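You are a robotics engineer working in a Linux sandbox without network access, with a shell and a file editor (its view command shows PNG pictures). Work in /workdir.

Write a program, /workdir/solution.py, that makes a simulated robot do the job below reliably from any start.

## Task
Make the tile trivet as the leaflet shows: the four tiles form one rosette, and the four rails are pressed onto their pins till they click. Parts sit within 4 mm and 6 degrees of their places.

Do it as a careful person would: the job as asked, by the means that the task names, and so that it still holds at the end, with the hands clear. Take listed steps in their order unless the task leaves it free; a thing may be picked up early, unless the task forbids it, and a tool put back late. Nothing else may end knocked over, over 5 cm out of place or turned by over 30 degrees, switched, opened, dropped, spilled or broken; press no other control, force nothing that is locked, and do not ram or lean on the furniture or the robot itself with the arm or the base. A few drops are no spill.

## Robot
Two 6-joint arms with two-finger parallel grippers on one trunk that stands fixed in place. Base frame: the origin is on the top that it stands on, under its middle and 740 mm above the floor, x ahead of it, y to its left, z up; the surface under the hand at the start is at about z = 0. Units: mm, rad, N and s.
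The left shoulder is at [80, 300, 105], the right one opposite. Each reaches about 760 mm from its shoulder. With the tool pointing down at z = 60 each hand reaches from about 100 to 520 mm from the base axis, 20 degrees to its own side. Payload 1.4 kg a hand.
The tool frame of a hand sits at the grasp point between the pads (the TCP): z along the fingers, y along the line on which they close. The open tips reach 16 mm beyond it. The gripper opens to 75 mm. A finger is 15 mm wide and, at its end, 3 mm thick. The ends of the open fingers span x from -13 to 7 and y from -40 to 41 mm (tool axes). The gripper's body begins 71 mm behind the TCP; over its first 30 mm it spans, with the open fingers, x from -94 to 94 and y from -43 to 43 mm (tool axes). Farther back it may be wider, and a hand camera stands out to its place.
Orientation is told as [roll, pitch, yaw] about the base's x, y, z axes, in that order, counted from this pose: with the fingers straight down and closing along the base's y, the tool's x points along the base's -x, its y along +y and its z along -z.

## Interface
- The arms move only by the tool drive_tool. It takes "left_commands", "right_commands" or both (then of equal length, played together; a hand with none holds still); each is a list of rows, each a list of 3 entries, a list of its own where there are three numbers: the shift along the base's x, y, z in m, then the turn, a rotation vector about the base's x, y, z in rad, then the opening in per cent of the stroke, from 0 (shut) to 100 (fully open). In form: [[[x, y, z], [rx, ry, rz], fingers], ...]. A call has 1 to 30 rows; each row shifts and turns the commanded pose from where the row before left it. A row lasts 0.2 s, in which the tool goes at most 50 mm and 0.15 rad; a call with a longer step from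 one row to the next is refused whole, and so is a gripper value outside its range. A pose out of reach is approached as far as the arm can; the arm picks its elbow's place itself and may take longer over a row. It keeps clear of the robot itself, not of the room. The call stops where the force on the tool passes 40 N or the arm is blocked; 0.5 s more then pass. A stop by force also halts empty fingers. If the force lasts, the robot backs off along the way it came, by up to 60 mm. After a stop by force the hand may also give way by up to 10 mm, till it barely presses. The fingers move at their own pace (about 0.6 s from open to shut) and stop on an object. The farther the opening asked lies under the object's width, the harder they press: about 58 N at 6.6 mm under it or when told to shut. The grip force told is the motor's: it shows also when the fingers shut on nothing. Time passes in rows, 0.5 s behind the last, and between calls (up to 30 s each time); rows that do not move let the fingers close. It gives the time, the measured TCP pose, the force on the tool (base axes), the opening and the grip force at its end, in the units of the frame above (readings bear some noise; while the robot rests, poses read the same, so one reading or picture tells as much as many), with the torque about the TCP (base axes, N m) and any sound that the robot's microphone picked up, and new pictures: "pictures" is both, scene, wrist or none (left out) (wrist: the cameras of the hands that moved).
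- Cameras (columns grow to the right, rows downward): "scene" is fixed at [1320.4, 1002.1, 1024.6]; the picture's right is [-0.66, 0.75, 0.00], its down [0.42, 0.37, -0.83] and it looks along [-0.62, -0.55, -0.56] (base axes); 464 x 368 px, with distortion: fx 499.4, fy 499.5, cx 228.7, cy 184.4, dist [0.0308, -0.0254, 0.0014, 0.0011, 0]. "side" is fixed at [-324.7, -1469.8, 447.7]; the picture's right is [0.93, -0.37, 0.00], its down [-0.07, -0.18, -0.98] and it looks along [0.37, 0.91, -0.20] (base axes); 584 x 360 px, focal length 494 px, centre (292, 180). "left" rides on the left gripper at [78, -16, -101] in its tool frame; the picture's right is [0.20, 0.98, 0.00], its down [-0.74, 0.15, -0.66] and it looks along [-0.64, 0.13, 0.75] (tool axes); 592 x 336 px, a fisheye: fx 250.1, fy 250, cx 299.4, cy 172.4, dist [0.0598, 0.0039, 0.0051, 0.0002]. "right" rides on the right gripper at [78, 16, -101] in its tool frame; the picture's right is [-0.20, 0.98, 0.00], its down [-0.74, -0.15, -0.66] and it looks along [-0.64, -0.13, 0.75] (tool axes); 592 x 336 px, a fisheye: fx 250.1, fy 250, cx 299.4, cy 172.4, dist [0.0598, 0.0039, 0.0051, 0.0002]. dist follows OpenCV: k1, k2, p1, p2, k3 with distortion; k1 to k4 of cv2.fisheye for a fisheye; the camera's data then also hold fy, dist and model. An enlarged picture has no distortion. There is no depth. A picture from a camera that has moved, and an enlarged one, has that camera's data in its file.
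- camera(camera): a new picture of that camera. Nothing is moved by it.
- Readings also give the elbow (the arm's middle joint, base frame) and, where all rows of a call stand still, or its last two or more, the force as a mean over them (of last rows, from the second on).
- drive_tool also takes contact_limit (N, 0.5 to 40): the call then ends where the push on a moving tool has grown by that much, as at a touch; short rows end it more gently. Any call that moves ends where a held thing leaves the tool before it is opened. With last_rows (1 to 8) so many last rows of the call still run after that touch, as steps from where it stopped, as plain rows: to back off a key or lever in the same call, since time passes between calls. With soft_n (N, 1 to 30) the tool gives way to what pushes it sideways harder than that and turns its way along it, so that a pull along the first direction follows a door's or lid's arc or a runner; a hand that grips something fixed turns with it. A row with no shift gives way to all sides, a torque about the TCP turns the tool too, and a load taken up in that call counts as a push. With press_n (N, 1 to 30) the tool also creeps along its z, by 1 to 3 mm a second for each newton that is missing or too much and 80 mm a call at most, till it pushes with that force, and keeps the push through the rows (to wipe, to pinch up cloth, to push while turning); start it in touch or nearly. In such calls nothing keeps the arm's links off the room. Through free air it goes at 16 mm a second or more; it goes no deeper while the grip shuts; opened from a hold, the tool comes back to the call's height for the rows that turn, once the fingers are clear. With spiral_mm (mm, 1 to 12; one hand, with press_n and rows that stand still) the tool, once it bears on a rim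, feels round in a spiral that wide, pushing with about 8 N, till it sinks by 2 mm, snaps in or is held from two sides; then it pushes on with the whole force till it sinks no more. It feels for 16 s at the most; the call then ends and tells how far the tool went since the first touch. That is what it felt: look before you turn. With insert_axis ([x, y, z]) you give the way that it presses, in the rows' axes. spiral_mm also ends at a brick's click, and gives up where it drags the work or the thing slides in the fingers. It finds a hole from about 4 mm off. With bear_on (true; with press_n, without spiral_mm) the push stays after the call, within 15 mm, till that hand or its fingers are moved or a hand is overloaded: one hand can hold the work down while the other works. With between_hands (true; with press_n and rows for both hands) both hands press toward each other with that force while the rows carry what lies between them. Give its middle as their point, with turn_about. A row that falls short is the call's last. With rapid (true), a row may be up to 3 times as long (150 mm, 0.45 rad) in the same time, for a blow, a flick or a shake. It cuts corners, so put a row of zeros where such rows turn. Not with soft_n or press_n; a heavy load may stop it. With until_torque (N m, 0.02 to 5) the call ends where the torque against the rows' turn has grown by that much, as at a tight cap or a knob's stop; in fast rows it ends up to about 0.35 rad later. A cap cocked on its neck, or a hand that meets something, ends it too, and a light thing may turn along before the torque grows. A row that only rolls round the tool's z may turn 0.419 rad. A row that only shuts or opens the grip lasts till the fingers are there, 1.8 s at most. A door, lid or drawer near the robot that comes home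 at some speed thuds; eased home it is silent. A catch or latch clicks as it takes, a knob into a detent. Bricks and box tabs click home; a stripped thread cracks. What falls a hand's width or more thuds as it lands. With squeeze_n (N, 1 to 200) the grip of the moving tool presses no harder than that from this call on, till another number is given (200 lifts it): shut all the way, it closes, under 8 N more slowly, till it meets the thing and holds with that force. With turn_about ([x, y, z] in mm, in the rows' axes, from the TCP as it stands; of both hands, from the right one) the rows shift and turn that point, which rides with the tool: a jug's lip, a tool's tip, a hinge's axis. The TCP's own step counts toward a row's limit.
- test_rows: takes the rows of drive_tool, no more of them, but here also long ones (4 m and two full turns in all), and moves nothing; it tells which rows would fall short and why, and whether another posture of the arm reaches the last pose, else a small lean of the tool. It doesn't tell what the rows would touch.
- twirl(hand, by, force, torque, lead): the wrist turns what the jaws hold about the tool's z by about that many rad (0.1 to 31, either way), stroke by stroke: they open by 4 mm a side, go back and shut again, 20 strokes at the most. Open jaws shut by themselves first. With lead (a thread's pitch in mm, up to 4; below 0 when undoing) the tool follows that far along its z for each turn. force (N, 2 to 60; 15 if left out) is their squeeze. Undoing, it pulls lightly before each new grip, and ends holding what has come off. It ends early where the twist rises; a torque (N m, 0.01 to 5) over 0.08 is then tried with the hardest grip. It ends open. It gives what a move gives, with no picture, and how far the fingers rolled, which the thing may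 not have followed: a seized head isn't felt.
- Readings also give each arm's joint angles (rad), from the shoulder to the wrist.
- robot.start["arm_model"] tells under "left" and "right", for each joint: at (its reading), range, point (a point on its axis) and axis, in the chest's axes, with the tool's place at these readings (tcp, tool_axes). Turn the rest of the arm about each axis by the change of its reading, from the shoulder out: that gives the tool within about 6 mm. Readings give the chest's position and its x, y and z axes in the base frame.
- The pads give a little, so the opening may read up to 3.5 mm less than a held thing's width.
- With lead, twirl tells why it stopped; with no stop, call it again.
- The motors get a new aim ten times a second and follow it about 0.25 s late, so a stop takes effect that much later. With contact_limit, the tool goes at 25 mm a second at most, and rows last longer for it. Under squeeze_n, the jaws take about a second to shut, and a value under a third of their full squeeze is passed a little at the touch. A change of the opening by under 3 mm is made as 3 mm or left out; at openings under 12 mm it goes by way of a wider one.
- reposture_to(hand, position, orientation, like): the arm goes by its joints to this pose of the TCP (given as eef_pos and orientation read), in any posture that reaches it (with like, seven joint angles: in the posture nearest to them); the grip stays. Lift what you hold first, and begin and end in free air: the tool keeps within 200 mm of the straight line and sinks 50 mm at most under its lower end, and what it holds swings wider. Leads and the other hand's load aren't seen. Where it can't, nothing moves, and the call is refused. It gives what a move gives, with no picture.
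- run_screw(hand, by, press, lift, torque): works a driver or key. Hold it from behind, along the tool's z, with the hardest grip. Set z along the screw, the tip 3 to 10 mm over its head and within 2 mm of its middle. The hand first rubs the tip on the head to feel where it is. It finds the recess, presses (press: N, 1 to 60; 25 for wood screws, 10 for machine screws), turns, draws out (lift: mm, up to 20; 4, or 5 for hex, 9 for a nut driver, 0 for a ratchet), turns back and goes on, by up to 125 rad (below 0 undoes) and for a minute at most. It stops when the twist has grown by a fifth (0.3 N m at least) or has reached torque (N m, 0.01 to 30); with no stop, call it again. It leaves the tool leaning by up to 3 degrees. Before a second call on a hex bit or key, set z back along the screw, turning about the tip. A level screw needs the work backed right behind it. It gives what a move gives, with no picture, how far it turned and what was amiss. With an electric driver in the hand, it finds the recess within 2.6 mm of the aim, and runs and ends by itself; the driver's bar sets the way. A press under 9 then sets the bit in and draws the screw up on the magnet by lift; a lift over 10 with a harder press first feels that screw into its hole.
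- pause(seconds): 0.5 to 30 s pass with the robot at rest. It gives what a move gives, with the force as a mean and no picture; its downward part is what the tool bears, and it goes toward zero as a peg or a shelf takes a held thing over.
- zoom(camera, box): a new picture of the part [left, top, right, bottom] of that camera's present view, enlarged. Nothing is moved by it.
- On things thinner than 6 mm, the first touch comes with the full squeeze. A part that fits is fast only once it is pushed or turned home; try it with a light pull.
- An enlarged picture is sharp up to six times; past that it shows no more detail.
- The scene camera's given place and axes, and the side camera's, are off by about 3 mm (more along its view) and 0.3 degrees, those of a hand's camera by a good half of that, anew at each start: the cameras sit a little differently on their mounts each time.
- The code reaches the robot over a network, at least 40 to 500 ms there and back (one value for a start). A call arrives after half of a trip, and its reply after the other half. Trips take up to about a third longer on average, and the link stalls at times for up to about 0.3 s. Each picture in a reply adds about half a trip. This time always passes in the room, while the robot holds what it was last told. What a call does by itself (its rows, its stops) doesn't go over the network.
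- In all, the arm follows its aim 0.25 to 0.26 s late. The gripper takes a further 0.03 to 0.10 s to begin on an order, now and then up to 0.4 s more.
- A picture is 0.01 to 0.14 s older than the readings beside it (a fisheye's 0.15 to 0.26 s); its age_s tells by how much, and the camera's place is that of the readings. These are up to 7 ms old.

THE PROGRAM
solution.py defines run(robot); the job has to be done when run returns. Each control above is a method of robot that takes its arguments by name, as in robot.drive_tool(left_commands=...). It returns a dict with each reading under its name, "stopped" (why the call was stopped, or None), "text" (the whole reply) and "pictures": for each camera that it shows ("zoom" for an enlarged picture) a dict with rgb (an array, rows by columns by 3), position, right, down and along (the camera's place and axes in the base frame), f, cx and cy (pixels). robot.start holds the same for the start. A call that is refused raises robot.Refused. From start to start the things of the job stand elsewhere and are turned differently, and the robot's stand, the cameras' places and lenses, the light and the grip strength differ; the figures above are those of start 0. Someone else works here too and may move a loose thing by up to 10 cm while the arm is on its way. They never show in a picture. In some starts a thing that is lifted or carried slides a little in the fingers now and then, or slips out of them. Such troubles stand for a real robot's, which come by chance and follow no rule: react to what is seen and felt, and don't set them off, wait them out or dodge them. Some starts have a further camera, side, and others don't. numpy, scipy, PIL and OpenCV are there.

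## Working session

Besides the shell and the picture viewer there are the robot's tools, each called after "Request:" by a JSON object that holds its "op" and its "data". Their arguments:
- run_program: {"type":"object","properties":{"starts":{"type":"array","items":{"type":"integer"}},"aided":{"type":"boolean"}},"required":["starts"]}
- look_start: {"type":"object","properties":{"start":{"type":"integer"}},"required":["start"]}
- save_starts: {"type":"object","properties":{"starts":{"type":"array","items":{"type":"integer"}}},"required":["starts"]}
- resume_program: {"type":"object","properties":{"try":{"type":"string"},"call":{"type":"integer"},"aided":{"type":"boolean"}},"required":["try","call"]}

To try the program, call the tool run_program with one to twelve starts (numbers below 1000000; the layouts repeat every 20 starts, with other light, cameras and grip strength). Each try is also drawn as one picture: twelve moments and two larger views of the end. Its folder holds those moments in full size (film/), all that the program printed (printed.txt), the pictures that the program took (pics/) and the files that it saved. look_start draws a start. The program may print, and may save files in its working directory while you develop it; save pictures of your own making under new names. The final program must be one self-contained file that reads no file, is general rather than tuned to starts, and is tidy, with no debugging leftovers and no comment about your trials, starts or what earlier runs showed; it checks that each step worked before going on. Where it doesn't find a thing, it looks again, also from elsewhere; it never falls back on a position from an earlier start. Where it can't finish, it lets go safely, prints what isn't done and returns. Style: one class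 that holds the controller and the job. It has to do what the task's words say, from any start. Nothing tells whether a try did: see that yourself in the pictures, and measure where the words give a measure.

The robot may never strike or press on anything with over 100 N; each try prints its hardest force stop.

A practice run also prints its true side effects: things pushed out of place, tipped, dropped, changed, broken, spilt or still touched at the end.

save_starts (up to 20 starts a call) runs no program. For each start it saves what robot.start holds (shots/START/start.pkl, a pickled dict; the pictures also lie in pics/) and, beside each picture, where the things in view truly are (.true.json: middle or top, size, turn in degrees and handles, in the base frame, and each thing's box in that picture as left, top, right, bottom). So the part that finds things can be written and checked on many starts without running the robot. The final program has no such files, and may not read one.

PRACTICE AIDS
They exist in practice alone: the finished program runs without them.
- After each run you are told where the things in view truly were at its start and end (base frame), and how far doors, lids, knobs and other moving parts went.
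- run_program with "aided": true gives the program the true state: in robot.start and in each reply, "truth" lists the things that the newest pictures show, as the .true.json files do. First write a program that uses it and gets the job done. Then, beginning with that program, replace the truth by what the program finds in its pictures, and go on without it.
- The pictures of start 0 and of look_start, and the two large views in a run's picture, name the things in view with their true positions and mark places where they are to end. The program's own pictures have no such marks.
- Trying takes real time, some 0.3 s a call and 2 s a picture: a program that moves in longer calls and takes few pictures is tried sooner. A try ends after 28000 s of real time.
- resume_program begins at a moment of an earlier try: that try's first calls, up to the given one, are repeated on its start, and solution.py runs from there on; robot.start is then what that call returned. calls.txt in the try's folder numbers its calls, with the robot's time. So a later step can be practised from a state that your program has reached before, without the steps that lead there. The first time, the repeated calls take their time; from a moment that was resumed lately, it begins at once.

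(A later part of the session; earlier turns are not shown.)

```bash
cd /workdir && cat src/00_head.py src/10_geom.py src/20_shapes.py
```

```text
"""Assemble the tile trivet in the order of its leaflet."""
from contextlib import suppress
from itertools import product
from types import SimpleNamespace as Record

import cv2
import numpy as np
from scipy.optimize import least_squares, linear_sum_assignment
from scipy.spatial.transform import Rotation

HANDS = ("left", "right")
JOINTS = [0, 1, 3, 4, 5, 6]
STICTION = np.radians([0.15, 0.2, 0.25, 0.18, 0.1, 0.18])
STIFFNESS = np.array([80e3, 80e3, 80e3, 10e3, 10e3, 10e3])  # N mm per rad
STROKE, TIP, GRIP_DEPTH, HOVER, TRAVEL_HEIGHT = 75.0, 15.0, 7.0, 35.0, 68.0
FINGER_BOX, WORK_BOX, WIDE_BOX = [110, 40, 490, 290], [110, 0, 490, 200], [70, 0, 530, 200]
# An arm's reading errors: six joint offsets, the sag of shoulder and elbow, and a shift.
USUAL_ERRORS = np.r_[np.radians([0, -0.3, 0, 0, 0, 0, 1.0, 0.2]), 0, 0, 0]
ERROR_SPREAD = np.r_[np.radians([0.6, 0.4, 1.3, 1.7, 1.6, 2.5, 0.3, 0.3]), 1, 1, 1]

# ---------------------------------------------------------------- geometry

X, Y, Z = np.eye(3)
DOWN = np.diag([-1.0, 1.0, -1.0])
inv = np.linalg.inv
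norm = np.linalg.norm


def rot(vector):
    return cv2.Rodrigues(np.asarray(vector, float))[0]


def rotvec(R):
    return Rotation.from_matrix(R[:3, :3]).as_rotvec()


def pose(R=None, p=(0, 0, 0)):
    T = np.eye(4)
    T[:3, :3] = np.eye(3) if R is None else R
    T[:3, 3] = p
    return T


def flat(x, y, z=0.0, yaw=0.0):
    return pose(rot([0, 0, yaw]), (x, y, z))


def apply(T, points):
    return np.asarray(points, float) @ T[:3, :3].T + T[:3, 3]


def yaw_of(T):
    return np.arctan2(T[1, 0], T[0, 0])


def twist(T):
    """Shift and rotation vector of a pose."""
    return np.r_[T[:3, 3], rotvec(T)]


def untwist(d):
    return pose(rot(d[3:]), d[:3])


def rolled(angle):
    return pose(rot([angle, 0, 0]))


def row_between(a, b):
    """The shift and turn, along and about the robot's axes, from one pose to another."""
    return np.r_[b[:3, 3] - a[:3, 3], rotvec(b[:3, :3] @ a[:3, :3].T)]


def raised(T, dz):
    return pose(p=(0, 0, dz)) @ T


def cross(a, b):
    return np.array([a[1] * b[2] - a[2] * b[1], a[2] * b[0] - a[0] * b[2], a[0] * b[1] - a[1] * b[0]])


def angle_about(axis, a, b):
    return np.arctan2(axis @ cross(a, b), a @ b - (axis @ a) * (axis @ b))


def turn_about(axis, point, angle):
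    R = rot(axis * angle)
    return pose(R, point - R @ point)


def make_arm(start, hand):
    """The kinematic chain of one arm, its camera mount and its (yet unknown) reading errors."""
    model = start["arm_model"][hand]
    chest = pose(np.array(start["chest axes"], float).T, start["chest position"])
    axes = np.array(model["axis"])[JOINTS] @ chest[:3, :3].T
    picture = start["pictures"][hand]
    camera = pose(np.array([picture["right"], picture["down"], picture["along"]]).T, picture["position"])
    arm = Record(
        hand=hand, at=np.array(model["at"])[JOINTS], limits=np.array(model["range"])[JOINTS],
        points=apply(chest, np.array(model["point"])[JOINTS]), axes=axes / norm(axes, axis=1)[:, None],
        tool=chest @ pose(rot(rotvec(np.array(model["tool_axes"]).T)), model["tcp"]),
        mount=untwist(twist(inv(read_pose(start, hand)) @ camera)),
        opening=100.0, lead=np.zeros(6), held=None, origin=None, parked=True, tried=[])
    arm.wrist = arm.points[4] + arm.axes[4] * (arm.axes[4] @ (arm.points[5] - arm.points[4]))
    straight = arm.at[2] - angle_about(arm.axes[1], *np.diff(arm.points[1:4], axis=0))
    arm.limits[2, 0] = max(arm.limits[2, 0], straight + 0.3)
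    arm.errors, arm.goal = anchored(arm, USUAL_ERRORS), arm.at
    return arm


def read_pose(reading, hand):
    R = Rotation.from_euler("xyz", reading[hand + "_orientation"]).as_matrix() @ DOWN
    return pose(R, reading[hand + "_eef_pos"])


def forward(arm, q, joints=6):
    """How the first joints move what lies beyond them, from the model's own posture to q."""
    T = np.eye(4)
    for i in range(joints):
        T = T @ turn_about(arm.axes[i], arm.points[i], q[i] - arm.at[i])
    return T


def inverse(arm, tool):
    """Joint angles for a tool pose; the elbow is straight where it is too far off."""
    a, p = arm.axes, arm.points
    motion = tool @ inv(arm.tool)
    d1 = angle_about(a[0], arm.wrist - p[0], apply(motion, arm.wrist) - p[0])
    motion = turn_about(a[0], p[0], -d1) @ motion
    roll_axis = motion[:3, :3] @ a[5]
    pitch = angle_about(a[1], cross(a[1], a[5]), cross(a[1], roll_axis))
    rest = rot(-pitch * a[1]) @ motion[:3, :3]
    d5 = angle_about(a[4], a[5], rest @ a[5])
    d6 = angle_about(a[5], a[4], rot(-d5 * a[4]) @ rest @ a[4])
    upper, fore = p[2] - p[1], p[3] - p[2]
    span = apply(motion, arm.wrist) + rot(pitch * a[1]) @ (p[3] - arm.wrist) - p[1]
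    cosine = (span @ span - upper @ upper - fore @ fore) / (2 * norm(upper) * norm(fore))
    bend = np.arccos(np.clip(cosine, -1, 1))
    d3 = bend - angle_about(a[1], upper, fore)
    d2 = angle_about(a[1], upper + rot(d3 * a[1]) @ fore, span)
    q = arm.at + [d1, d2, d3, pitch - d2 - d3, d5, d6]
    q[5] = (q[5] + np.pi) % (2 * np.pi) - np.pi
    return q


def true_joints(arm, q, errors=None):
    """The angles that the links really have at the readings q: offsets, and sag under the arm's weight."""
    errors = arm.errors if errors is None else errors
    elbow, wrist = apply(forward(arm, q, 2), arm.points[2]), apply(forward(arm, q, 4), arm.wrist)
    shoulder = apply(forward(arm, q, 1), arm.points[1])
    levers = norm((wrist - shoulder)[:2]) / 300 - 1, norm((wrist - elbow)[:2]) / 300 - 0.8
    return q + errors[:6] + [0, errors[6] * levers[0], errors[7] * levers[1], 0, 0, 0]


def correction(arm, q, errors=None):
    """The motion that takes the tool from where it is read to where it is."""
    errors = arm.errors if errors is None else errors
    return pose(p=errors[8:11]) @ forward(arm, true_joints(arm, q, errors)) @ inv(forward(arm, q))


def anchored(arm, errors):
    """The errors with their shift counted from the starting posture, where the tool's place is read best."""
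    tcp = arm.tool[:3, 3]
    return np.r_[errors[:8], 2 * errors[8:] + tcp - apply(correction(arm, arm.at, errors), tcp)]


def posture(arm, tool):
    """The joint angles that are read when the tool truly is at a pose."""
    q = inverse(arm, pose(p=-arm.errors[8:]) @ tool)
    return 2 * q - true_joints(arm, q)


def leeway(arm, q):
    """How far (rad) the joints are from their ends; below 0 the posture is out of reach."""
    return min((q - arm.limits[:, 0]).min(), (arm.limits[:, 1] - q).min())


def pressing(arm, q, force):
    """The pose to command so that the fingertips, held up at the posture q, press straight down with a force."""
    tip = apply(forward(arm, q) @ arm.tool, TIP * Z)
    links = [forward(arm, q, joint) for joint in range(6)]
    levers = [cross(T[:3, :3] @ axis, tip - apply(T, point))[2] for T, axis, point in zip(links, arm.axes, arm.points)]
    return forward(arm, np.clip(q - force * np.array(levers) / STIFFNESS, *(arm.limits + [0.02, -0.02]).T)) @ arm.tool


def station(arm, azimuth, radius, height, lean=0.0, roll=0.0):
    """A tool pose about the arm's shoulder; the azimuth (degrees, like lean and roll) counts away from the other arm."""
    side = np.sign(arm.points[0][1])
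    R = rot([0, -np.radians(lean), 0]) @ rot([0, 0, np.radians(roll)]) @ DOWN
    return flat(*arm.points[0][:2], 0, side * np.radians(azimuth)) @ pose(R, (radius, 0, height))

# ---------------------------------------------------------------- shapes
# A shape is a box with points on the edges that show in a picture. Each point is a row of six vectors:
# its place, the edge's direction, the way across it, the normals of the two faces that meet there, and
# the change of colour on that way (zero for any change); then whether it shows only as an outline between
# two hues, which shadows leave alone, and its weight.

ANY = np.zeros(3)
PINS = [(sx * x, sy * y) for (x, y), sx, sy in product(((64, 70.5), (70.5, 34)), (-1, 1), (-1, 1))]


def edge_point(place, along, across, faces, change, outline=False, weight=1.0):
    return np.r_[place, along, across, faces[0], faces[1], change, outline, weight]


def box_edges(half, step, change=ANY, outline=False, inset=0.3, weights=(1.0, 1.0, 1.0)):
    """Points along a box's edges; rounded edges show a little inside of it."""
    rows = []
    for axis, s1, s2 in product(range(3), (-1, 1), (-1, 1)):
        along, a, b = np.roll(np.eye(3), -axis, axis=0) * [[1], [s1], [s2]]
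        count = int(2 * half[axis] / step)
        for s in (np.arange(count) + 0.5) / max(count, 1) * 2 - 1:
            place = (s * along + a + b) * half - (a + b) * inset
            rows.append(edge_point(place, along, a + b, (a, b), change, outline, weights[axis]))
    return rows


def painted(corners, z, change, weight=1.0):
    """Points midway between the corners of a line on a level face; across is to its right."""
    corners = np.c_[corners, np.full(len(corners), z)]
    up = Z * np.sign(z)
    return [edge_point((a + b) / 2, (b - a) / norm(b - a), cross(b - a, Z) / norm(b - a), (up, up), change, False, weight)
            for a, b in zip(corners, corners[1:])]


def arc(centre, radius, first, last, count):
    angles = np.radians(np.linspace(first, last, count + 1))
    return np.c_[np.cos(angles), np.sin(angles)] * radius / np.cos((angles[1] - angles[0]) / 2) + centre


def halved(corners):
    corners = np.array(corners, float)
    return np.insert(corners, np.arange(1, len(corners)), (corners[1:] + corners[:-1]) / 2, axis=0)


def make_shape(name, half, rows, period, ends=()):
    """Past the ends along the named axes, the shape's lone edges have points that count against it."""
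    edges = np.array(rows)
    lone = [edges]
    for axis in ends:
        past = edges[(np.abs(edges[:, 3 + axis]) > 0.99) & (np.abs(edges[:, axis]) > half[axis] - 22) & (edges[:, 6:9] @ Z != 0)]
        past[:, axis] = np.sign(past[:, axis]) * (2 * half[axis] + 4) - past[:, axis]
        past[:, 19] *= -1.5
        lone.append(past)
    half = np.array(half, float)
    core = np.array(list(product(*(np.linspace(4 - h, h - 4, int(h / 5) + 1) for h in half[:2]), [0])))
    corners = np.array(list(product((-1, 1), repeat=3))) * half
    return Record(name=name, half=half, edges=edges, lone=np.vstack(lone), period=np.radians(period), core=core, corners=corners)


def tile_shape():
    """The yellow corner, which goes to the rosette's middle, is the one at -x, -y."""
    corner, from_blue = np.array([-28.65, -28.65]), np.array([0.8, 0.6, 0.1])
    rows = painted(arc(corner, 14.35, 8, 82, 5), 5, [-0.7, -0.55, 0.4])
    rows += painted(arc(corner, 46.2, 3, 87, 14), 5, -from_blue) + painted(arc(corner, 53.05, 3, 87, 16), 5, from_blue)
    for line, change in (([(43.6, 0.0), (35.3, 6.0), (25.3, 7.6), (16.9, 3.0)], from_blue),
                         ([(14.2, 9.7), (23.5, 12.3), (29.3, 20.4), (30.9, 30.9)], [0, 0.4, 0.9]),
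                         ([(46.7, 46.7), (52.6, 47.8), (54.3, 40.2)], [0.7, 0.4, 0.6])):
        line = halved(line) + corner
        rows += painted(line, 5, change) + painted(line[::-1, ::-1], 5, change)
    return make_shape("tile", (29, 29, 5), rows, 360)


def rail_shape(name, length, holes):
    half = np.array([length / 2, 11, 6.5])
    rows = box_edges(half, 4.3, inset=(0.33, 0.06, 0.1), weights=(0.6, 1.2, 0.6))
    for x, z in product((-holes, holes), (-6.4, 6.4)):
        rows += painted(arc((x, 0), 4.04, 0, 360, 12), z, [0.75, 0.55, 0.35], 1.5)
    return Record(holes=holes, **vars(make_shape(name, half, rows, 180, (0,))))


def base_shape():
    half = np.array([82.5, 82.5, 5.5])
    rows = [row for row in box_edges(half, 6.5, [2, 0, -2], True, 0.5) if row[2] > 4.6]
    profile = np.array([(3.2, 5.5), (3.2, 13.0), (1.7, 16.2)])
    for x, y in PINS:
        for angle in np.arange(12) * np.pi / 6:
            out = rot(angle * Z) @ X
            faces = [-Z, out, 0.9 * out + 0.44 * Z, Z]
            for i, (radius, z) in enumerate(profile):
                place = [x, y, z] + radius * out
                rows.append(edge_point(place, cross(Z, out), faces[i] + faces[i + 1], faces[i:i + 2], 2.5 * Z, True))
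    return make_shape("base", half, rows, 180)


def sheet_shape(name, half, change, period):
    """Something flat that is brighter than what lies round it."""
    rows = [row for row in box_edges(np.array(half), 9, change) if row[2] > 0 and row[5] == 0]
    return make_shape(name, half, rows, period, (0, 1))


def fingertip_edges(gap):
    """The outline of the two fingertips as the hand's camera sees them, in the tool's frame."""
    corners = np.array([(-24.4, 0, -8), (-6, 0, TIP), (5.6, 0, TIP), (5.6, 2.75, TIP), (6.3, 6.3, -8)]) + gap / 2 * Y
    stretches = (-Y, (0, 0.9, 10), 1), (-Y, (0.25, 0.8, 3), 1), (Z, (0.35, 0.65, 2), 3), (Y, (0.12, 1, 10), 1)
    return np.array([edge_point((a + s * (b - a)) * mirror, (b - a) / norm(b - a) * mirror, out * mirror, (X, X),
                                [0.6, 0.55, 0.4], False, weight)
                     for mirror in ([1, 1, 1], [1, -1, 1])
                     for a, b, (out, steps, weight) in zip(corners, corners[1:], stretches) for s in np.linspace(*steps)])


def moved_edges(edges, T):
    edges = edges.copy()
    edges[:, :15] = (edges[:, :15].reshape(-1, 3) @ T[:3, :3].T).reshape(-1, 15)
    edges[:, :3] += T[:3, 3]
    return edges


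TILE, BASE = tile_shape(), base_shape()
LONG, SHORT = rail_shape("long rail", 163, 64), rail_shape("short rail", 117, 34)
BOARDS = [sheet_shape("board", (length / 2, 100, 5), [-0.5, -0.7, -0.5], period) for length, period in ((200, 90), (260, 180))]
LEAFLET = sheet_shape("leaflet", (148.5, 210, 1), [0.4, 0, -0.9], 360)
LEANING = pose(rot(-np.radians(63) * Y)) @ flat(LEAFLET.half[0], 0)
ON_SIDE, HALF_TURN = rolled(np.pi / 2), flat(0, 0, 0, np.pi)
LOOKALIKES = [np.eye(4), HALF_TURN, rolled(np.pi), rolled(np.pi) @ HALF_TURN]
PIN = Record(name="pin", half=np.array([3.3, 3.3, 5.5]))
STAND = Record(name="stand", half=np.array([160.0, 222, 100]))  # the leaflet with all that is behind it

# The leaflet's steps: each part and its place on the base, whose frame lies in the middle of its plate.
# The tiles are pushed tight into the corner of the first two rails.
STEPS = [(LONG, flat(0, 70.5, 12)), (SHORT, flat(-70.5, 0, 12, np.pi / 2)),
         (TILE, flat(-30.5, 30.5, 10.5, np.pi / 2)), (TILE, flat(27.5, 30.5, 10.5)),
         (TILE, flat(-30.5, -27.5, 10.5, np.pi)), (TILE, flat(27.5, -27.5, 10.5, -np.pi / 2)),
         (SHORT, flat(70.5, 0, 12, np.pi / 2)), (LONG, flat(0, -70.5, 12))]
CENTRING = flat(1.5, -1.5)  # from there to the middle of the finished frame


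def thing(shape, T):
    return Record(shape=shape, pose=T)


def carried(T, things):
    return [thing(part.shape, T @ part.pose) for part in things]


def outside(box, points):
    """How far each point lies outside a thing's box; below 0 it is inside."""
    return (np.abs(apply(inv(box.pose), points)) - box.shape.half).max(axis=-1)


def overlap(a, b):
    return min(outside(a, apply(b.pose, b.shape.core)).min(), outside(b, apply(a.pose, a.shape.core)).min()) < 0


def lies_over(part, other):
    points = apply(raised(part.pose, other.pose[2, 3] - part.pose[2, 3]), part.shape.core)
    return part.pose[2, 3] > other.pose[2, 3] + 3 and outside(other, points).min() < 3


def rise(part, place):
    """How far the part's highest corner stands above where it would be in a level place."""
    return apply(part.pose, part.shape.corners)[:, 2].max() - place[2, 3] - part.shape.half[2]


def apart(shape, a, b):
    """How far a shape's corners go from one pose to another."""
    return norm(apply(a, shape.corners) - apply(b, shape.corners), axis=1).max()


def like(T, other):
    """The pose of a thing that looks the same after half a turn, in the form nearest to another."""
    return max((T @ turn for turn in LOOKALIKES), key=lambda option: (option[:3, :3] * other[:3, :3]).sum())


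def alike(a, b, within):
    """Whether two things are of one shape and lie about the same."""
    return a.shape is b.shape and apart(a.shape, a.pose, b.pose if a.shape is TILE else like(b.pose, a.pose)) < within


def quarters(T):
    """By how many quarter turns a rail is rolled: 0 with its top up, 1 on its side, 2 upside down."""
    return round(np.arctan2(T[2, 1], T[2, 2]) / (np.pi / 2)) % 4


def squared(shape, T):
    """A rail's pose, taken to lie square on one of its faces."""
    return T if shape is TILE else T @ rolled(quarters(T) * np.pi / 2 - np.arctan2(T[2, 1], T[2, 2]))


def with_top(part, known, plates):
    """Which face of a rail is its top doesn't show. It is the one that it was before; else a rail that lies flat has its
    top up, and one on its side has rolled off the plate next to it, top first."""
    before = [other for other in known if alike(part, other, 130) and quarters(other.pose) % 2 == quarters(part.pose)]
    if before and part.shape is not TILE:
        return thing(part.shape, like(part.pose, min(before, key=lambda other: norm(other.pose[:3, 3] - part.pose[:3, 3])).pose))
    options = [part.pose, part.pose @ LOOKALIKES[3]][:1 + quarters(part.pose)]
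    return thing(part.shape, max(options, key=lambda T: min(outside(other, apply(T, 15 * Z)) for other in plates)))
```

```bash
cd /workdir && cat src/30_vision.py src/40_plan.py
```

```text
# ---------------------------------------------------------------- vision

# Sections of a finger: z, x from, x to, thickness.
FINGER = np.array([(TIP, -6, 6, 2.8), (-10, -26, 6.5, 6.8), (-46, -50, 7, 28), (-64, -55, 7, 32)])
NEARBY = np.array([(0, 0, 0), (9, 0, 0), (-9, 0, 0), (0, 9, 0), (0, -9, 0)])
HUE = np.array([[1.0, 0, -1], [1, -1, 0], [0, 0, 0]])


def project(view, points):
    """Pixels of points given in the camera's frame."""
    return points[..., :2] / np.maximum(points[..., 2:], 1) * view.focal + view.centre


def sample(image, pixels):
    pixels = pixels.astype(np.float32)
    return cv2.remap(image, pixels[..., 0], pixels[..., 1], cv2.INTER_LINEAR, borderMode=cv2.BORDER_REPLICATE)


def make_view(arm, reading, picture):
    """A picture with its camera's place as read, and a mask of what the gripper doesn't hide."""
    view = Record(arm=arm, rgb=picture["rgb"].astype(np.float32), focal=picture["f"], read=read_pose(reading, arm.hand),
                  centre=np.array([picture["cx"], picture["cy"]]), joints=np.array(reading[arm.hand + "_joint angles"])[JOINTS])
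    inner = reading[arm.hand + "_finger_gap"] / 2
    solids = [list(product((-60, 8), (-45 - inner, 45 + inner), (-62, -130)))]
    for side, rings in product((-1, 1), zip(FINGER, FINGER[1:])):
        solids.append([(x, side * (inner + y), z) for z, x0, x1, thick in rings for x in (x0, x1) for y in (0, thick)])
    free = np.ones(view.rgb.shape[:2], np.uint8)
    for corners in solids:
        pixels = project(view, apply(inv(arm.mount), corners))
        cv2.fillConvexPoly(free, cv2.convexHull(np.round(pixels).astype(np.int32)), 0)
    view.free = cv2.erode(free, np.ones((7, 7), np.uint8), borderValue=0).astype(np.float32)
    return view


def camera_pose(view, errors=None):
    return correction(view.arm, view.joints, errors) @ view.read @ view.arm.mount


def hidden_by(thing, eye, points):
    """Which of the points lie behind a thing, seen from the eye."""
    to_thing = inv(thing.pose)
    eye, half = apply(to_thing, eye), thing.shape.half
    rays = apply(to_thing, points) - eye + 1e-9
    a, b = (-half - eye) / rays, (half - eye) / rays
    enter, leave = np.minimum(a, b).max(axis=1), np.maximum(a, b).min(axis=1)
    return (enter < leave) & (enter < 1 - 1.2 / norm(rays, axis=1))


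def facing(edges, eye):
    """The edge points that show from the eye, given in their own frame."""
    rays = eye - edges[:, :3]
    rays /= norm(rays, axis=1)[:, None]
    turned = np.sort([(edges[:, 9:12] * rays).sum(axis=1), (edges[:, 12:15] * rays).sum(axis=1)], axis=0)
    return edges[np.where(edges[:, 18] > 0, (turned[0] <= 0) & (turned[1] > 0), turned[1] > 0.2)]


def edge_profiles(view, edges, to_camera, reach):
    """For each edge point: how strong an edge there is at each pixel across it, and how a twist of the thing moves it."""
    points = apply(to_camera, edges[:, :3])
    pixels = project(view, points)
    along = project(view, apply(to_camera, edges[:, :3] + 0.1 * edges[:, 3:6])) - pixels
    along /= norm(along, axis=1)[:, None] + 1e-12
    across = along[:, ::-1] * [-1, 1]
    outward = project(view, apply(to_camera, edges[:, :3] + 0.1 * edges[:, 6:9])) - pixels
    across *= np.where((across * outward).sum(axis=1) < 0, -1, 1)[:, None]
    slope = np.c_[across * view.focal, -((pixels - view.centre) * across).sum(axis=1)] / np.maximum(points[:, 2:], 1)
    slope = slope @ to_camera[:3, :3]
    line = pixels[:, None] + np.arange(-reach - 1, reach + 2)[:, None] * across[:, None]
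    colours = sum(sample(view.rgb, line + shift * along[:, None]) for shift in (-1.3, 0, 1.3)) / 3
    change = (colours[:, 2:] - colours[:, :-2]) / (colours.mean(axis=(1, 2), keepdims=True) + 20)
    hues = colours / (colours.mean(axis=2, keepdims=True) + 14)
    change = np.where(edges[:, 18, None, None] > 0, hues[:, 2:] - hues[:, :-2], change)
    expected = np.maximum(np.einsum("ijk,ik->ij", change, edges[:, 15:18]), 0)
    strength = np.where(edges[:, 15:18].any(axis=1)[:, None], expected, norm(change, axis=2))
    free = sample(view.free, line[:, 1:-1]) * (points[:, 2:] > 20)
    return strength * free, free[:, reach] > 0.9, np.c_[slope, np.cross(edges[:, :3], slope)], pixels


def fit(view, edges, guess, spread, slack, others=()):
    """Draw a thing's pose onto the edges in a picture, from up to slack mm off and within spread (mm, rad) of the guess.

    The result has the pose, the share of the edge points in view that were met, the share that is in view, and the
    information matrix."""
    camera, T = camera_pose(view), guess
    reach = int(np.clip(slack * view.focal / max(apply(inv(camera), guess[:3, 3])[2], 60), 4, 36))
    prior = np.diag(1 / np.square(spread))
    for reach in [reach // 2 ** i for i in range(4) if reach // 2 ** i > 3] + [3, 3]:
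        turned = facing(edges, apply(inv(T), camera[:3, 3]))
        shown = turned
        for other in others:
            shown = shown[~hidden_by(other, camera[:3, 3], apply(T, shown[:, :3]))]
        if len(shown) < 8:
            return Record(pose=guess, score=0.0, seen=0.0)
        strength, free, jacobian, pixels = edge_profiles(view, shown, inv(camera) @ T, reach)
        offsets, pull = np.arange(-reach, reach + 1), strength ** 3 / (1 + (strength / 0.25) ** 2)
        step, drift = np.zeros(6), twist(inv(guess) @ T)
        for width in reach * np.array([0.6, 0.5, 0.4, 0.35]):
            near = pull * np.exp(-0.5 * ((offsets - (jacobian @ step)[:, None]) / width) ** 2)
            mass = near.sum(axis=1) + 1e-12
            found = near @ offsets / mass
            weight = np.maximum(shown[:, 19], 0) * free * mass / (mass + 0.05 ** 3) / (width ** 2 + 3 * (found - jacobian @ step) ** 2)
            information = jacobian.T @ (jacobian * weight[:, None])
            step = np.linalg.solve(information + prior, jacobian.T @ (weight * found) - prior @ drift)
        T = T @ untwist(step)
    peak = strength[:, 2:5].max(axis=1)
    met = peak ** 2 / (peak ** 2 + 0.06 ** 2) * (peak > 0.8 * strength.max(axis=1)) * np.exp(-(found - jacobian @ step) ** 2)
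    total = np.maximum(shown[:, 19], 0) @ free + 1e-9
    return Record(pose=T, score=met * free @ shown[:, 19] / total, seen=total / np.maximum(turned[:, 19], 0).sum(),
                  view=view, to_camera=inv(camera) @ T, information=information, pixels=pixels[free], met=met[free])


def best_of(fits, enough):
    """The best of some fits, the earlier ones preferred; they are only made till one is good enough."""
    best = next(fits)
    while best.score < enough and (found := next(fits, None)):
        best = found if found.score > best.score + 0.02 else best
    return best


def level_map(view, height, scale, size):
    """The picture as it lies on a level plane below the camera: colours, where they are valid, and the map's corner."""
    camera = camera_pose(view)
    corner = camera[:2, 3] + 0.45 * camera[2, 3] * camera[:2, 2] / norm(camera[:2, 2]) - scale * size / 2
    xs, ys = np.meshgrid(np.arange(size) * scale + corner[0], np.arange(size) * scale + corner[1])
    points = apply(inv(camera), np.dstack([xs, ys, np.full(xs.shape, height)]))
    pixels = project(view, points)
    valid = sample(view.free, pixels) * (points[..., 2] > 20) * (norm(points, axis=2) < 1.9 * (camera[2, 3] - height))
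    return sample(cv2.GaussianBlur(view.rgb, (0, 0), 0.7), pixels), valid, corner


def edge_field(view, height, scale, tint):
    """The spectrum of the edges on that plane, each as a complex number of twice its direction."""
    size = cv2.getOptimalDFTSize(int(800 / scale))
    colours, valid, corner = level_map(view, height, scale / 2, 2 * size)
    logs = cv2.transform(np.log(colours + 20), tint)
    field = ((cv2.Sobel(logs, -1, 1, 0) + 1j * cv2.Sobel(logs, -1, 0, 1)) ** 2).sum(axis=2) / 64
    field = np.dstack([field.real, field.imag]) * (valid / (np.abs(field) + 0.035 ** 2))[..., None]
    field = cv2.GaussianBlur(field.astype(np.float32), (0, 0), 1.5)[::2, ::2]
    return Record(spectrum=cv2.dft(field), corner=corner, scale=scale, height=height)


def matches(field, edges, period, count):
    """The level poses at which a shape's top edges lie best on the field's."""
    edges = edges[(np.abs(edges[:, 5]) < 0.1) & (np.maximum(edges[:, 11], edges[:, 14]) > 0.9)]
    size, radius = len(field.spectrum), norm(edges[:, :2], axis=1).max()
    best, best_yaw = np.zeros((2, size, size), np.float32)
    for yaw in np.linspace(0, period, int(period * radius / field.scale / 2.2), endpoint=False):
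        places = (edges[:, 0] + 1j * edges[:, 1]) * np.exp(1j * yaw) / field.scale
        values = -edges[:, 19] * np.exp(2j * (np.arctan2(edges[:, 4], edges[:, 3]) + yaw)) / np.maximum(edges[:, 19], 0).sum()
        template = np.zeros((size, size, 2), np.float32)
        np.add.at(template, (np.round(places.imag).astype(int), np.round(places.real).astype(int)), np.c_[values.real, values.imag])
        spectrum = cv2.mulSpectrums(field.spectrum, cv2.dft(template), 0, conjB=True)
        score = cv2.idft(spectrum, flags=cv2.DFT_SCALE)[..., 0]
        best_yaw[score > best] = yaw
        best = np.maximum(best, score)
    rows, columns = np.nonzero((best >= cv2.dilate(best, np.ones((5, 5), np.uint8))) & (best > 0.1))
    order = np.argsort(-best[rows, columns])[:count]
    return [(flat(*(field.corner + field.scale * np.array([c, r])), field.height, best_yaw[r, c]), best[r, c])
            for r, c in zip(rows[order], columns[order])]


def fit_base(view, fitted, guess, spread, slack, others=()):
    """Fit the base together with the parts on it."""
    eye = apply(inv(guess), camera_pose(view)[:3, 3])
    edges = [BASE.edges] + [moved_edges(part.shape.edges, part.pose) for part in fitted]
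    for part, rows in zip(fitted, edges[1:]):
        rows[:, 19] *= 0.4 if part.shape is TILE else 1
    edges = np.vstack(edges)
    for part in fitted:
        covered = (edges[:, 18] > 0) & (outside(part, edges[:, :3]) < 2)
        edges = edges[~covered & ~hidden_by(part, eye, edges[:, :3])]
    return fit(view, edges, guess, spread, slack, others)


def find_base(view, fitted=(), others=()):
    """The base, wherever it lies in the picture and however far off the arm's readings are."""
    outline = BASE.edges[BASE.edges[:, 2] < BASE.half[2]]
    guesses = [T @ flat(0, 0, -BASE.half[2], quarter * np.pi / 2) for quarter in range(4 if fitted else 2)
               for T, _ in matches(edge_field(view, 11, 6, HUE), outline, np.pi / 2, 4)]
    for part in fitted[:3:2]:
        field = edge_field(view, 22, 2.5, np.eye(3))
        guesses += [raised(T, -part.shape.half[2]) @ turn @ inv(part.pose) for turn in (np.eye(4), HALF_TURN)
                    for T, _ in matches(field, part.shape.edges, part.shape.period, 6)]
    fits = [fit_base(view, fitted, T, (15, 15, 10, 0.06, 0.06, 0.1), 14, others) for T in guesses]
    return max((f for f in fits if f.score > 0.64 and f.seen > 0.45), key=lambda f: f.score, default=None)


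def landmark(fits, level=False):
    """What fits of one thing in several pictures tell about the arms; a level one rests on the table."""
    first = fits[0].pose
    first = flat(*first[:2, 3], BASE.half[2], yaw_of(first)) if level else first
    floor = np.diag(np.square([0.7, 0.7, 0.5, 0.003, 0.003, 0.003]))
    scales = [np.linalg.cholesky(inv(4 * inv(f.information + 1e-3 * np.eye(6)) + floor)).T for f in fits]
    freedom = np.eye(6)[:, [0, 1, 5]] if level else np.eye(6)
    return Record(first=first, scales=scales, mean=freedom @ np.linalg.pinv(np.vstack(scales) @ freedom),
                  sights=[(f.view, f.to_camera @ inv(f.pose) @ like(f.pose, first)) for f in fits])


def agreed(mark, camera):
    """A landmark's pose, and how badly each picture agrees with it."""
    misses = [scale @ twist(inv(mark.first) @ camera(view) @ T) for (view, T), scale in zip(mark.sights, mark.scales)]
    mean = mark.mean @ np.concatenate(misses)
    return mark.first @ untwist(mean), np.array(misses) - np.array(mark.scales) @ mean


def calibrate(arms, marks):
    """Set the arms' errors so that all pictures agree on the landmarks."""
    views = {id(view): view for mark in marks for view, _ in mark.sights}

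    def unpack(x):
        return {arm.hand: anchored(arm, USUAL_ERRORS + part * ERROR_SPREAD) for arm, part in zip(arms, np.split(x, 2))}

    def misfits(x):
        errors = unpack(x)
        cameras = {key: camera_pose(view, errors[view.arm.hand]) for key, view in views.items()}
        return np.concatenate([x] + [agreed(mark, lambda view: cameras[id(view)])[1].ravel() for mark in marks])

    errors = unpack(least_squares(misfits, np.zeros(2 * len(ERROR_SPREAD)), loss="soft_l1", f_scale=2.5, max_nfev=15).x)
    for arm in arms:
        arm.errors = errors[arm.hand]


def clusters(found):
    """The good fits, grouped by the thing that they show, one from each picture."""
    groups = []
    for find in sorted((f for f in found if f.score > 0.7), key=lambda f: -f.score):
        group = next((g for g in groups if overlap(g[0], find) or alike(g[0], find, 35)), None)
        if group is None:
            groups.append([find])
        elif alike(group[0], find, 35) and all(find.view is not other.view for other in group):
            group.append(find)
    return [group for group in groups if len(group) > 1 and group[0].score > 0.8]


def candidates(views, shapes, height=18, scale=2.5, spread=(8, 8, 8, 0.1, 0.1, 0.1)):
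    """Every fair fit of these shapes in the pictures."""
    found = []
    for view in views:
        field = edge_field(view, height, scale, np.eye(3))
        for shape, lie in [(shape, np.eye(4)) for shape in shapes] + [(s, ON_SIDE) for s in shapes if s is LONG or s is SHORT]:
            for T, _ in matches(field, moved_edges(shape.lone, lie), shape.period, 16):
                result = fit(view, shape.lone, raised(T, -np.abs(lie[2, :3]) @ shape.half) @ lie, spread, 2.5 * scale)
                result.shape = shape
                if result.score > 0.55 and result.seen > (0.35 if shape.name == "board" else 0.7):
                    found.append(result)
    return found


def rated(found, views):
    """The finds that could rest where they are, with their merit: how well the arm's other pictures bear them out."""
    for find in found:
        find.pose = camera_pose(find.view) @ find.to_camera
        if -8 < apply(find.pose, find.shape.corners)[:, 2].min() < 30:
            fits = [fit(view, find.shape.lone, find.pose, (4, 4, 2, 0.015, 0.015, 0.02), 5) for view in views
                    if view.arm is find.view.arm and norm(camera_pose(view)[:3, 3] - find.pose[:3, 3]) < 480]
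            find.merit = find.score + sum(f.score * f.seen for f in fits) / (sum(f.seen for f in fits) + 0.1)
            yield find


def select(found, wanted, known, least):
    """The best finds that leave each other and the known things room, one for each of the wanted shapes at the most."""
    chosen = []
    for find in sorted(found, key=lambda f: -f.merit):
        room = sum(shape is find.shape for shape in wanted) > sum(other.shape is find.shape for other in chosen)
        if room and find.merit > least and not any(overlap(find, other) or alike(find, other, 18) for other in chosen + known):
            chosen.append(find)
    return chosen


def merged(part, found):
    """A part, at the pose that all its good fits agree on."""
    mark = landmark([part] + [other for other in found if other.score > 0.7 and alike(part, other, 15)])
    return thing(part.shape, squared(part.shape, agreed(mark, camera_pose)[0]))


def find_boards(views, base):
    """The two boards; each looks much like a piece of the other, so they are chosen as a pair."""
    found = list(rated(candidates(views, BOARDS, 10, 5, (10, 10, 2, 0.01, 0.01, 0.1)), views))
    pairs = [select(found, [second], [base, best], 1.1) + [best]
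             for first, second in (BOARDS, BOARDS[::-1]) for best in select(found, [first], [base], 1.1)]
    return max(pairs, key=lambda pair: sum(board.merit for board in pair), default=[])


def find_leaflet(views):
    """The leaflet on its stand, which faces the robot, found by its foot."""
    foot, found = moved_edges(LEAFLET.lone[LEAFLET.lone[:, 0] < -148], flat(LEAFLET.half[0], 0)), []
    for view in views:
        for T, _ in matches(edge_field(view, 0, 6, HUE), foot, np.pi, 5):
            T = T if T[:2, 0] @ T[:2, 3] > 0 else T @ HALF_TURN
            result = fit(view, moved_edges(LEAFLET.edges, LEANING), T, (10, 40, 0.5, 0.003, 0.03, 0.05), 40)
            if (result.score - 0.4) * result.seen > 0.12:
                found.append(result)
    best = sorted(found, key=lambda f: (0.4 - f.score) * f.seen)[:1]
    return [thing(STAND, f.pose @ LEANING @ flat(0, 0, 4 - STAND.half[2])) for f in best]

# ---------------------------------------------------------------- planning

UNREACHABLE, DETOUR_COST = 1000.0, 8.0
LANDING = flat(0, -9)  # a tile is set down this far from its place, to leave room for the inner finger
LEANS = np.radians([0, 8, -8, 16, -16, 24, -24])


def finger_points(gap, spare):
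    """Points on the fingers, with room to spare round them."""
    rings = [a + s * (b - a) for a, b in zip(FINGER, FINGER[1:]) for s in np.linspace(0, 1, 6)]
    return np.array([(x, side * (gap / 2 + y), z) for side in (-1, 1) for z, x0, x1, thick in rings
                     for x in np.linspace(x0 - spare, x1 + spare, 4) for y in (0, thick + spare)])


BODY = np.array(list(product(np.linspace(-102, 102, 9), (-50, 0, 50), (-64, -130))))


def clearance(points, things):
    return min([points[:, 2].min()] + [outside(other, points).min() for other in things])


def overhead(arm, tool):
    """The tool raised for travel, clear of the arm's column, and leaned outward as far as it takes to stay in reach."""
    outward = (tool[:3, 3] - arm.points[0]) * [1, 1, 0]
    radius = norm(outward)
    T = pose(p=outward * max(0.0, 200 / radius - 1) + max(0.0, TRAVEL_HEIGHT - tool[2, 3]) * Z) @ tool
    leaned = [turn_about(cross(outward, Z) / radius, T[:3, 3], lean) @ T for lean in np.radians(np.arange(0, 16, 2))]
    return next((option for option in leaned if leeway(arm, posture(arm, option)) > 0.04), T)


def sweep(arm, first, last, stands):
    """Poses from one to another by even joint motion, never lower than the straight way, and drawn back toward the
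    robot as far as it takes to pass the leaflet with room to spare."""
    a, b = inverse(arm, first), inverse(arm, last)
    count = int(max(np.abs(b - a).max() / 0.13, norm(last[:3, 3] - first[:3, 3]) / 40)) + 2
    path = [forward(arm, q) @ arm.tool for q in np.linspace(a, b, count)]
    path = [raised(T, max(0.0, z - T[2, 3])) for T, z in zip(path, np.linspace(first[2, 3], last[2, 3], count))]
    points = np.vstack([BODY, apply(arm.held.pose, arm.held.shape.corners) if arm.held else finger_points(STROKE, 0)])
    for limit in range(440, 290, -15):
        path = [flat(min(0.0, limit - T[0, 3]), 0) @ T for T in path]
        if all(outside(stand, apply(T, points)).min() > 25 for T in path for stand in stands):
            break
    return path + [last]


def strain(arm, tool, points, things):
    """How awkward a tool pose is: near the joints' ends, the robot's body or some thing, or tried in vain before."""
    room = min(leeway(arm, posture(arm, T)) for T in (tool, raised(tool, HOVER)))
    bulges = apply(tool, [arm.mount[:3, 3] * [1.15, 1.25, 1], (-44, 0, -65), (-44, 0, -185)])[:, :2]
    camera, wrist = norm(bulges[:2] - arm.points[0][:2], axis=1)
    if room < 0.03 or camera < 84 or wrist < 145 or norm(bulges[1:], axis=1).min() < 135:
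        return UNREACHABLE
    tight = max(0.0, 1 - clearance(apply(tool, points), things))
    failures = sum(np.abs((T - tool)[:3] * [50, 50, 50, 1]).max() < 5 for T in arm.tried)
    return max(0.0, 1 - room / 0.25) ** 2 * 2 + max(0.0, 1 - (wrist - 145) / 40) ** 2 + 3 * tight + 4 * failures


def grips(shape, lie, shifts, depth):
    """Ways to hold a thing that lies so, with the fingers closing along y: the tool's pose on it, and a cost."""
    top = np.abs(lie[2, :3]) @ shape.half
    for turn, lean, shift in product((0, np.pi), LEANS, shifts):
        R = rot(turn * Z) @ rot(lean * Y) @ DOWN
        tip = np.array([shift, 0, top - depth + 5 * abs(np.sin(lean))])
        yield inv(lie) @ pose(R, tip - TIP * R[:, 2]), (lean / 0.2) ** 2 + (shift / 14) ** 2


def width_of(shape, grip):
    return 2 * np.abs(grip[:3, 1]) @ shape.half


def backed(grip, distance):
    """A grip drawn back from the thing, square to its upper face."""
    axis = np.abs(grip[:3, 2]).argmax()
    return pose(p=-np.sign(grip[axis, 2]) * distance * np.eye(3)[axis]) @ grip


def centred(T):
    """A thing's pose in the tool's frame, once the fingers have shut on it."""
    axis = np.abs(T[1, :3]).argmax()
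    return pose(rot(cross(T[:3, axis] * np.sign(T[1, axis]), Y)) @ T[:3, :3], T[:3, 3] * [1, 0, 1])


def takes(arms, part, lie, things):
    """The ways to pick a part up, as moves that have no goal yet."""
    points = np.vstack([finger_points(2 * np.abs(lie[1, :3]) @ part.shape.half + 13, 2.5), BODY])
    things = [other for other in things if other is not part]
    hemmed = sum(other.shape is TILE and outside(part, apply(other.pose, TILE.corners)).min() < 5 for other in things) > 1
    depth = GRIP_DEPTH / 2 if hemmed and part.shape is not TILE else GRIP_DEPTH
    moves = [Record(arm=arm, part=part, grip=grip, cost=cost + strain(arm, part.pose @ grip, points, things))
             for arm in arms for grip, cost in grips(part.shape, lie, (0, 15, -15), depth)]
    return sorted((move for move in moves if move.cost < UNREACHABLE), key=lambda move: move.cost)


def best_move(moves, goals, things):
    """The cheapest of these moves when it has to end at one of the goals."""
    best = Record(cost=UNREACHABLE)
    for move, goal in product(moves, goals):
        if move.cost < best.cost:
            points = np.vstack([finger_points(width_of(move.part.shape, move.grip) + 4, 0.5), BODY])
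            cost = move.cost + strain(move.arm, goal @ move.grip, points, things)
            if cost < best.cost:
                best = Record(arm=move.arm, part=move.part, grip=move.grip, goal=goal, cost=cost)
    return best


def free_spots(arms, shape, things):
    """Poses on the table or a board between the shoulders where a part can rest with room for the fingers, the roomiest first."""
    shoulders = np.array([arm.points[0] for arm in arms])
    spots = [(x, y, yaw) for x in shoulders[0, 0] + np.arange(120, 350, 20) for y in np.arange(*sorted(shoulders[:, 1]), 20)
             for yaw in np.arange(0, np.pi, np.pi / 6)]
    x, y, yaw = np.array(spots).T[..., None]
    outline = (shape.core[:, 0] + 1j * shape.core[:, 1]) * np.exp(1j * yaw) + x + 1j * y
    points = np.dstack([outline.real, outline.imag, np.full(outline.shape, 5.0)])
    room, level = np.full(len(spots), 45.0), np.zeros(len(spots))
    for other in things:
        if other.shape.name == "board":
            inside = -(np.abs(apply(inv(other.pose), points)) - other.shape.half)[..., :2].max(axis=(1, 2))
            level[inside > 5] = 2 * other.shape.half[2]
            room = np.minimum(room, np.where(inside > 5, 20 + inside / 2, outside(other, points).min(axis=1) + 5))
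        else:
            room = np.minimum(room, outside(other, points + [0, 0, other.pose[2, 3] - 5]).min(axis=1))
    order = np.argsort(-room + np.abs(y[:, 0]) / 40)
    return [flat(*spots[i][:2], level[i], spots[i][2]) for i in order if room[i] > 18]


def rolled_on(part):
    """How a part is to rest next, a quarter turn nearer to top up, and how it is tipped on an edge to fall that way."""
    turns, half = quarters(part.pose), part.shape.half
    rest = raised(ON_SIDE, half[1]) if turns == 2 else flat(0, 0, half[2])
    return rest, turn_about(X, half * [0, -1, 1 if turns == 2 else -1], np.radians([0, 40, 23][turns]))


def slack_of(tile, place):
    """How far a tile's outer edges stand off from where they lie when it is tight: along the base's x, and along its y."""
    now, tight = apply(tile.pose, TILE.corners), apply(place, TILE.corners)
    return np.array([now[:, 0].max() - tight[:, 0].max(), tight[:, 1].min() - now[:, 1].min()])
```

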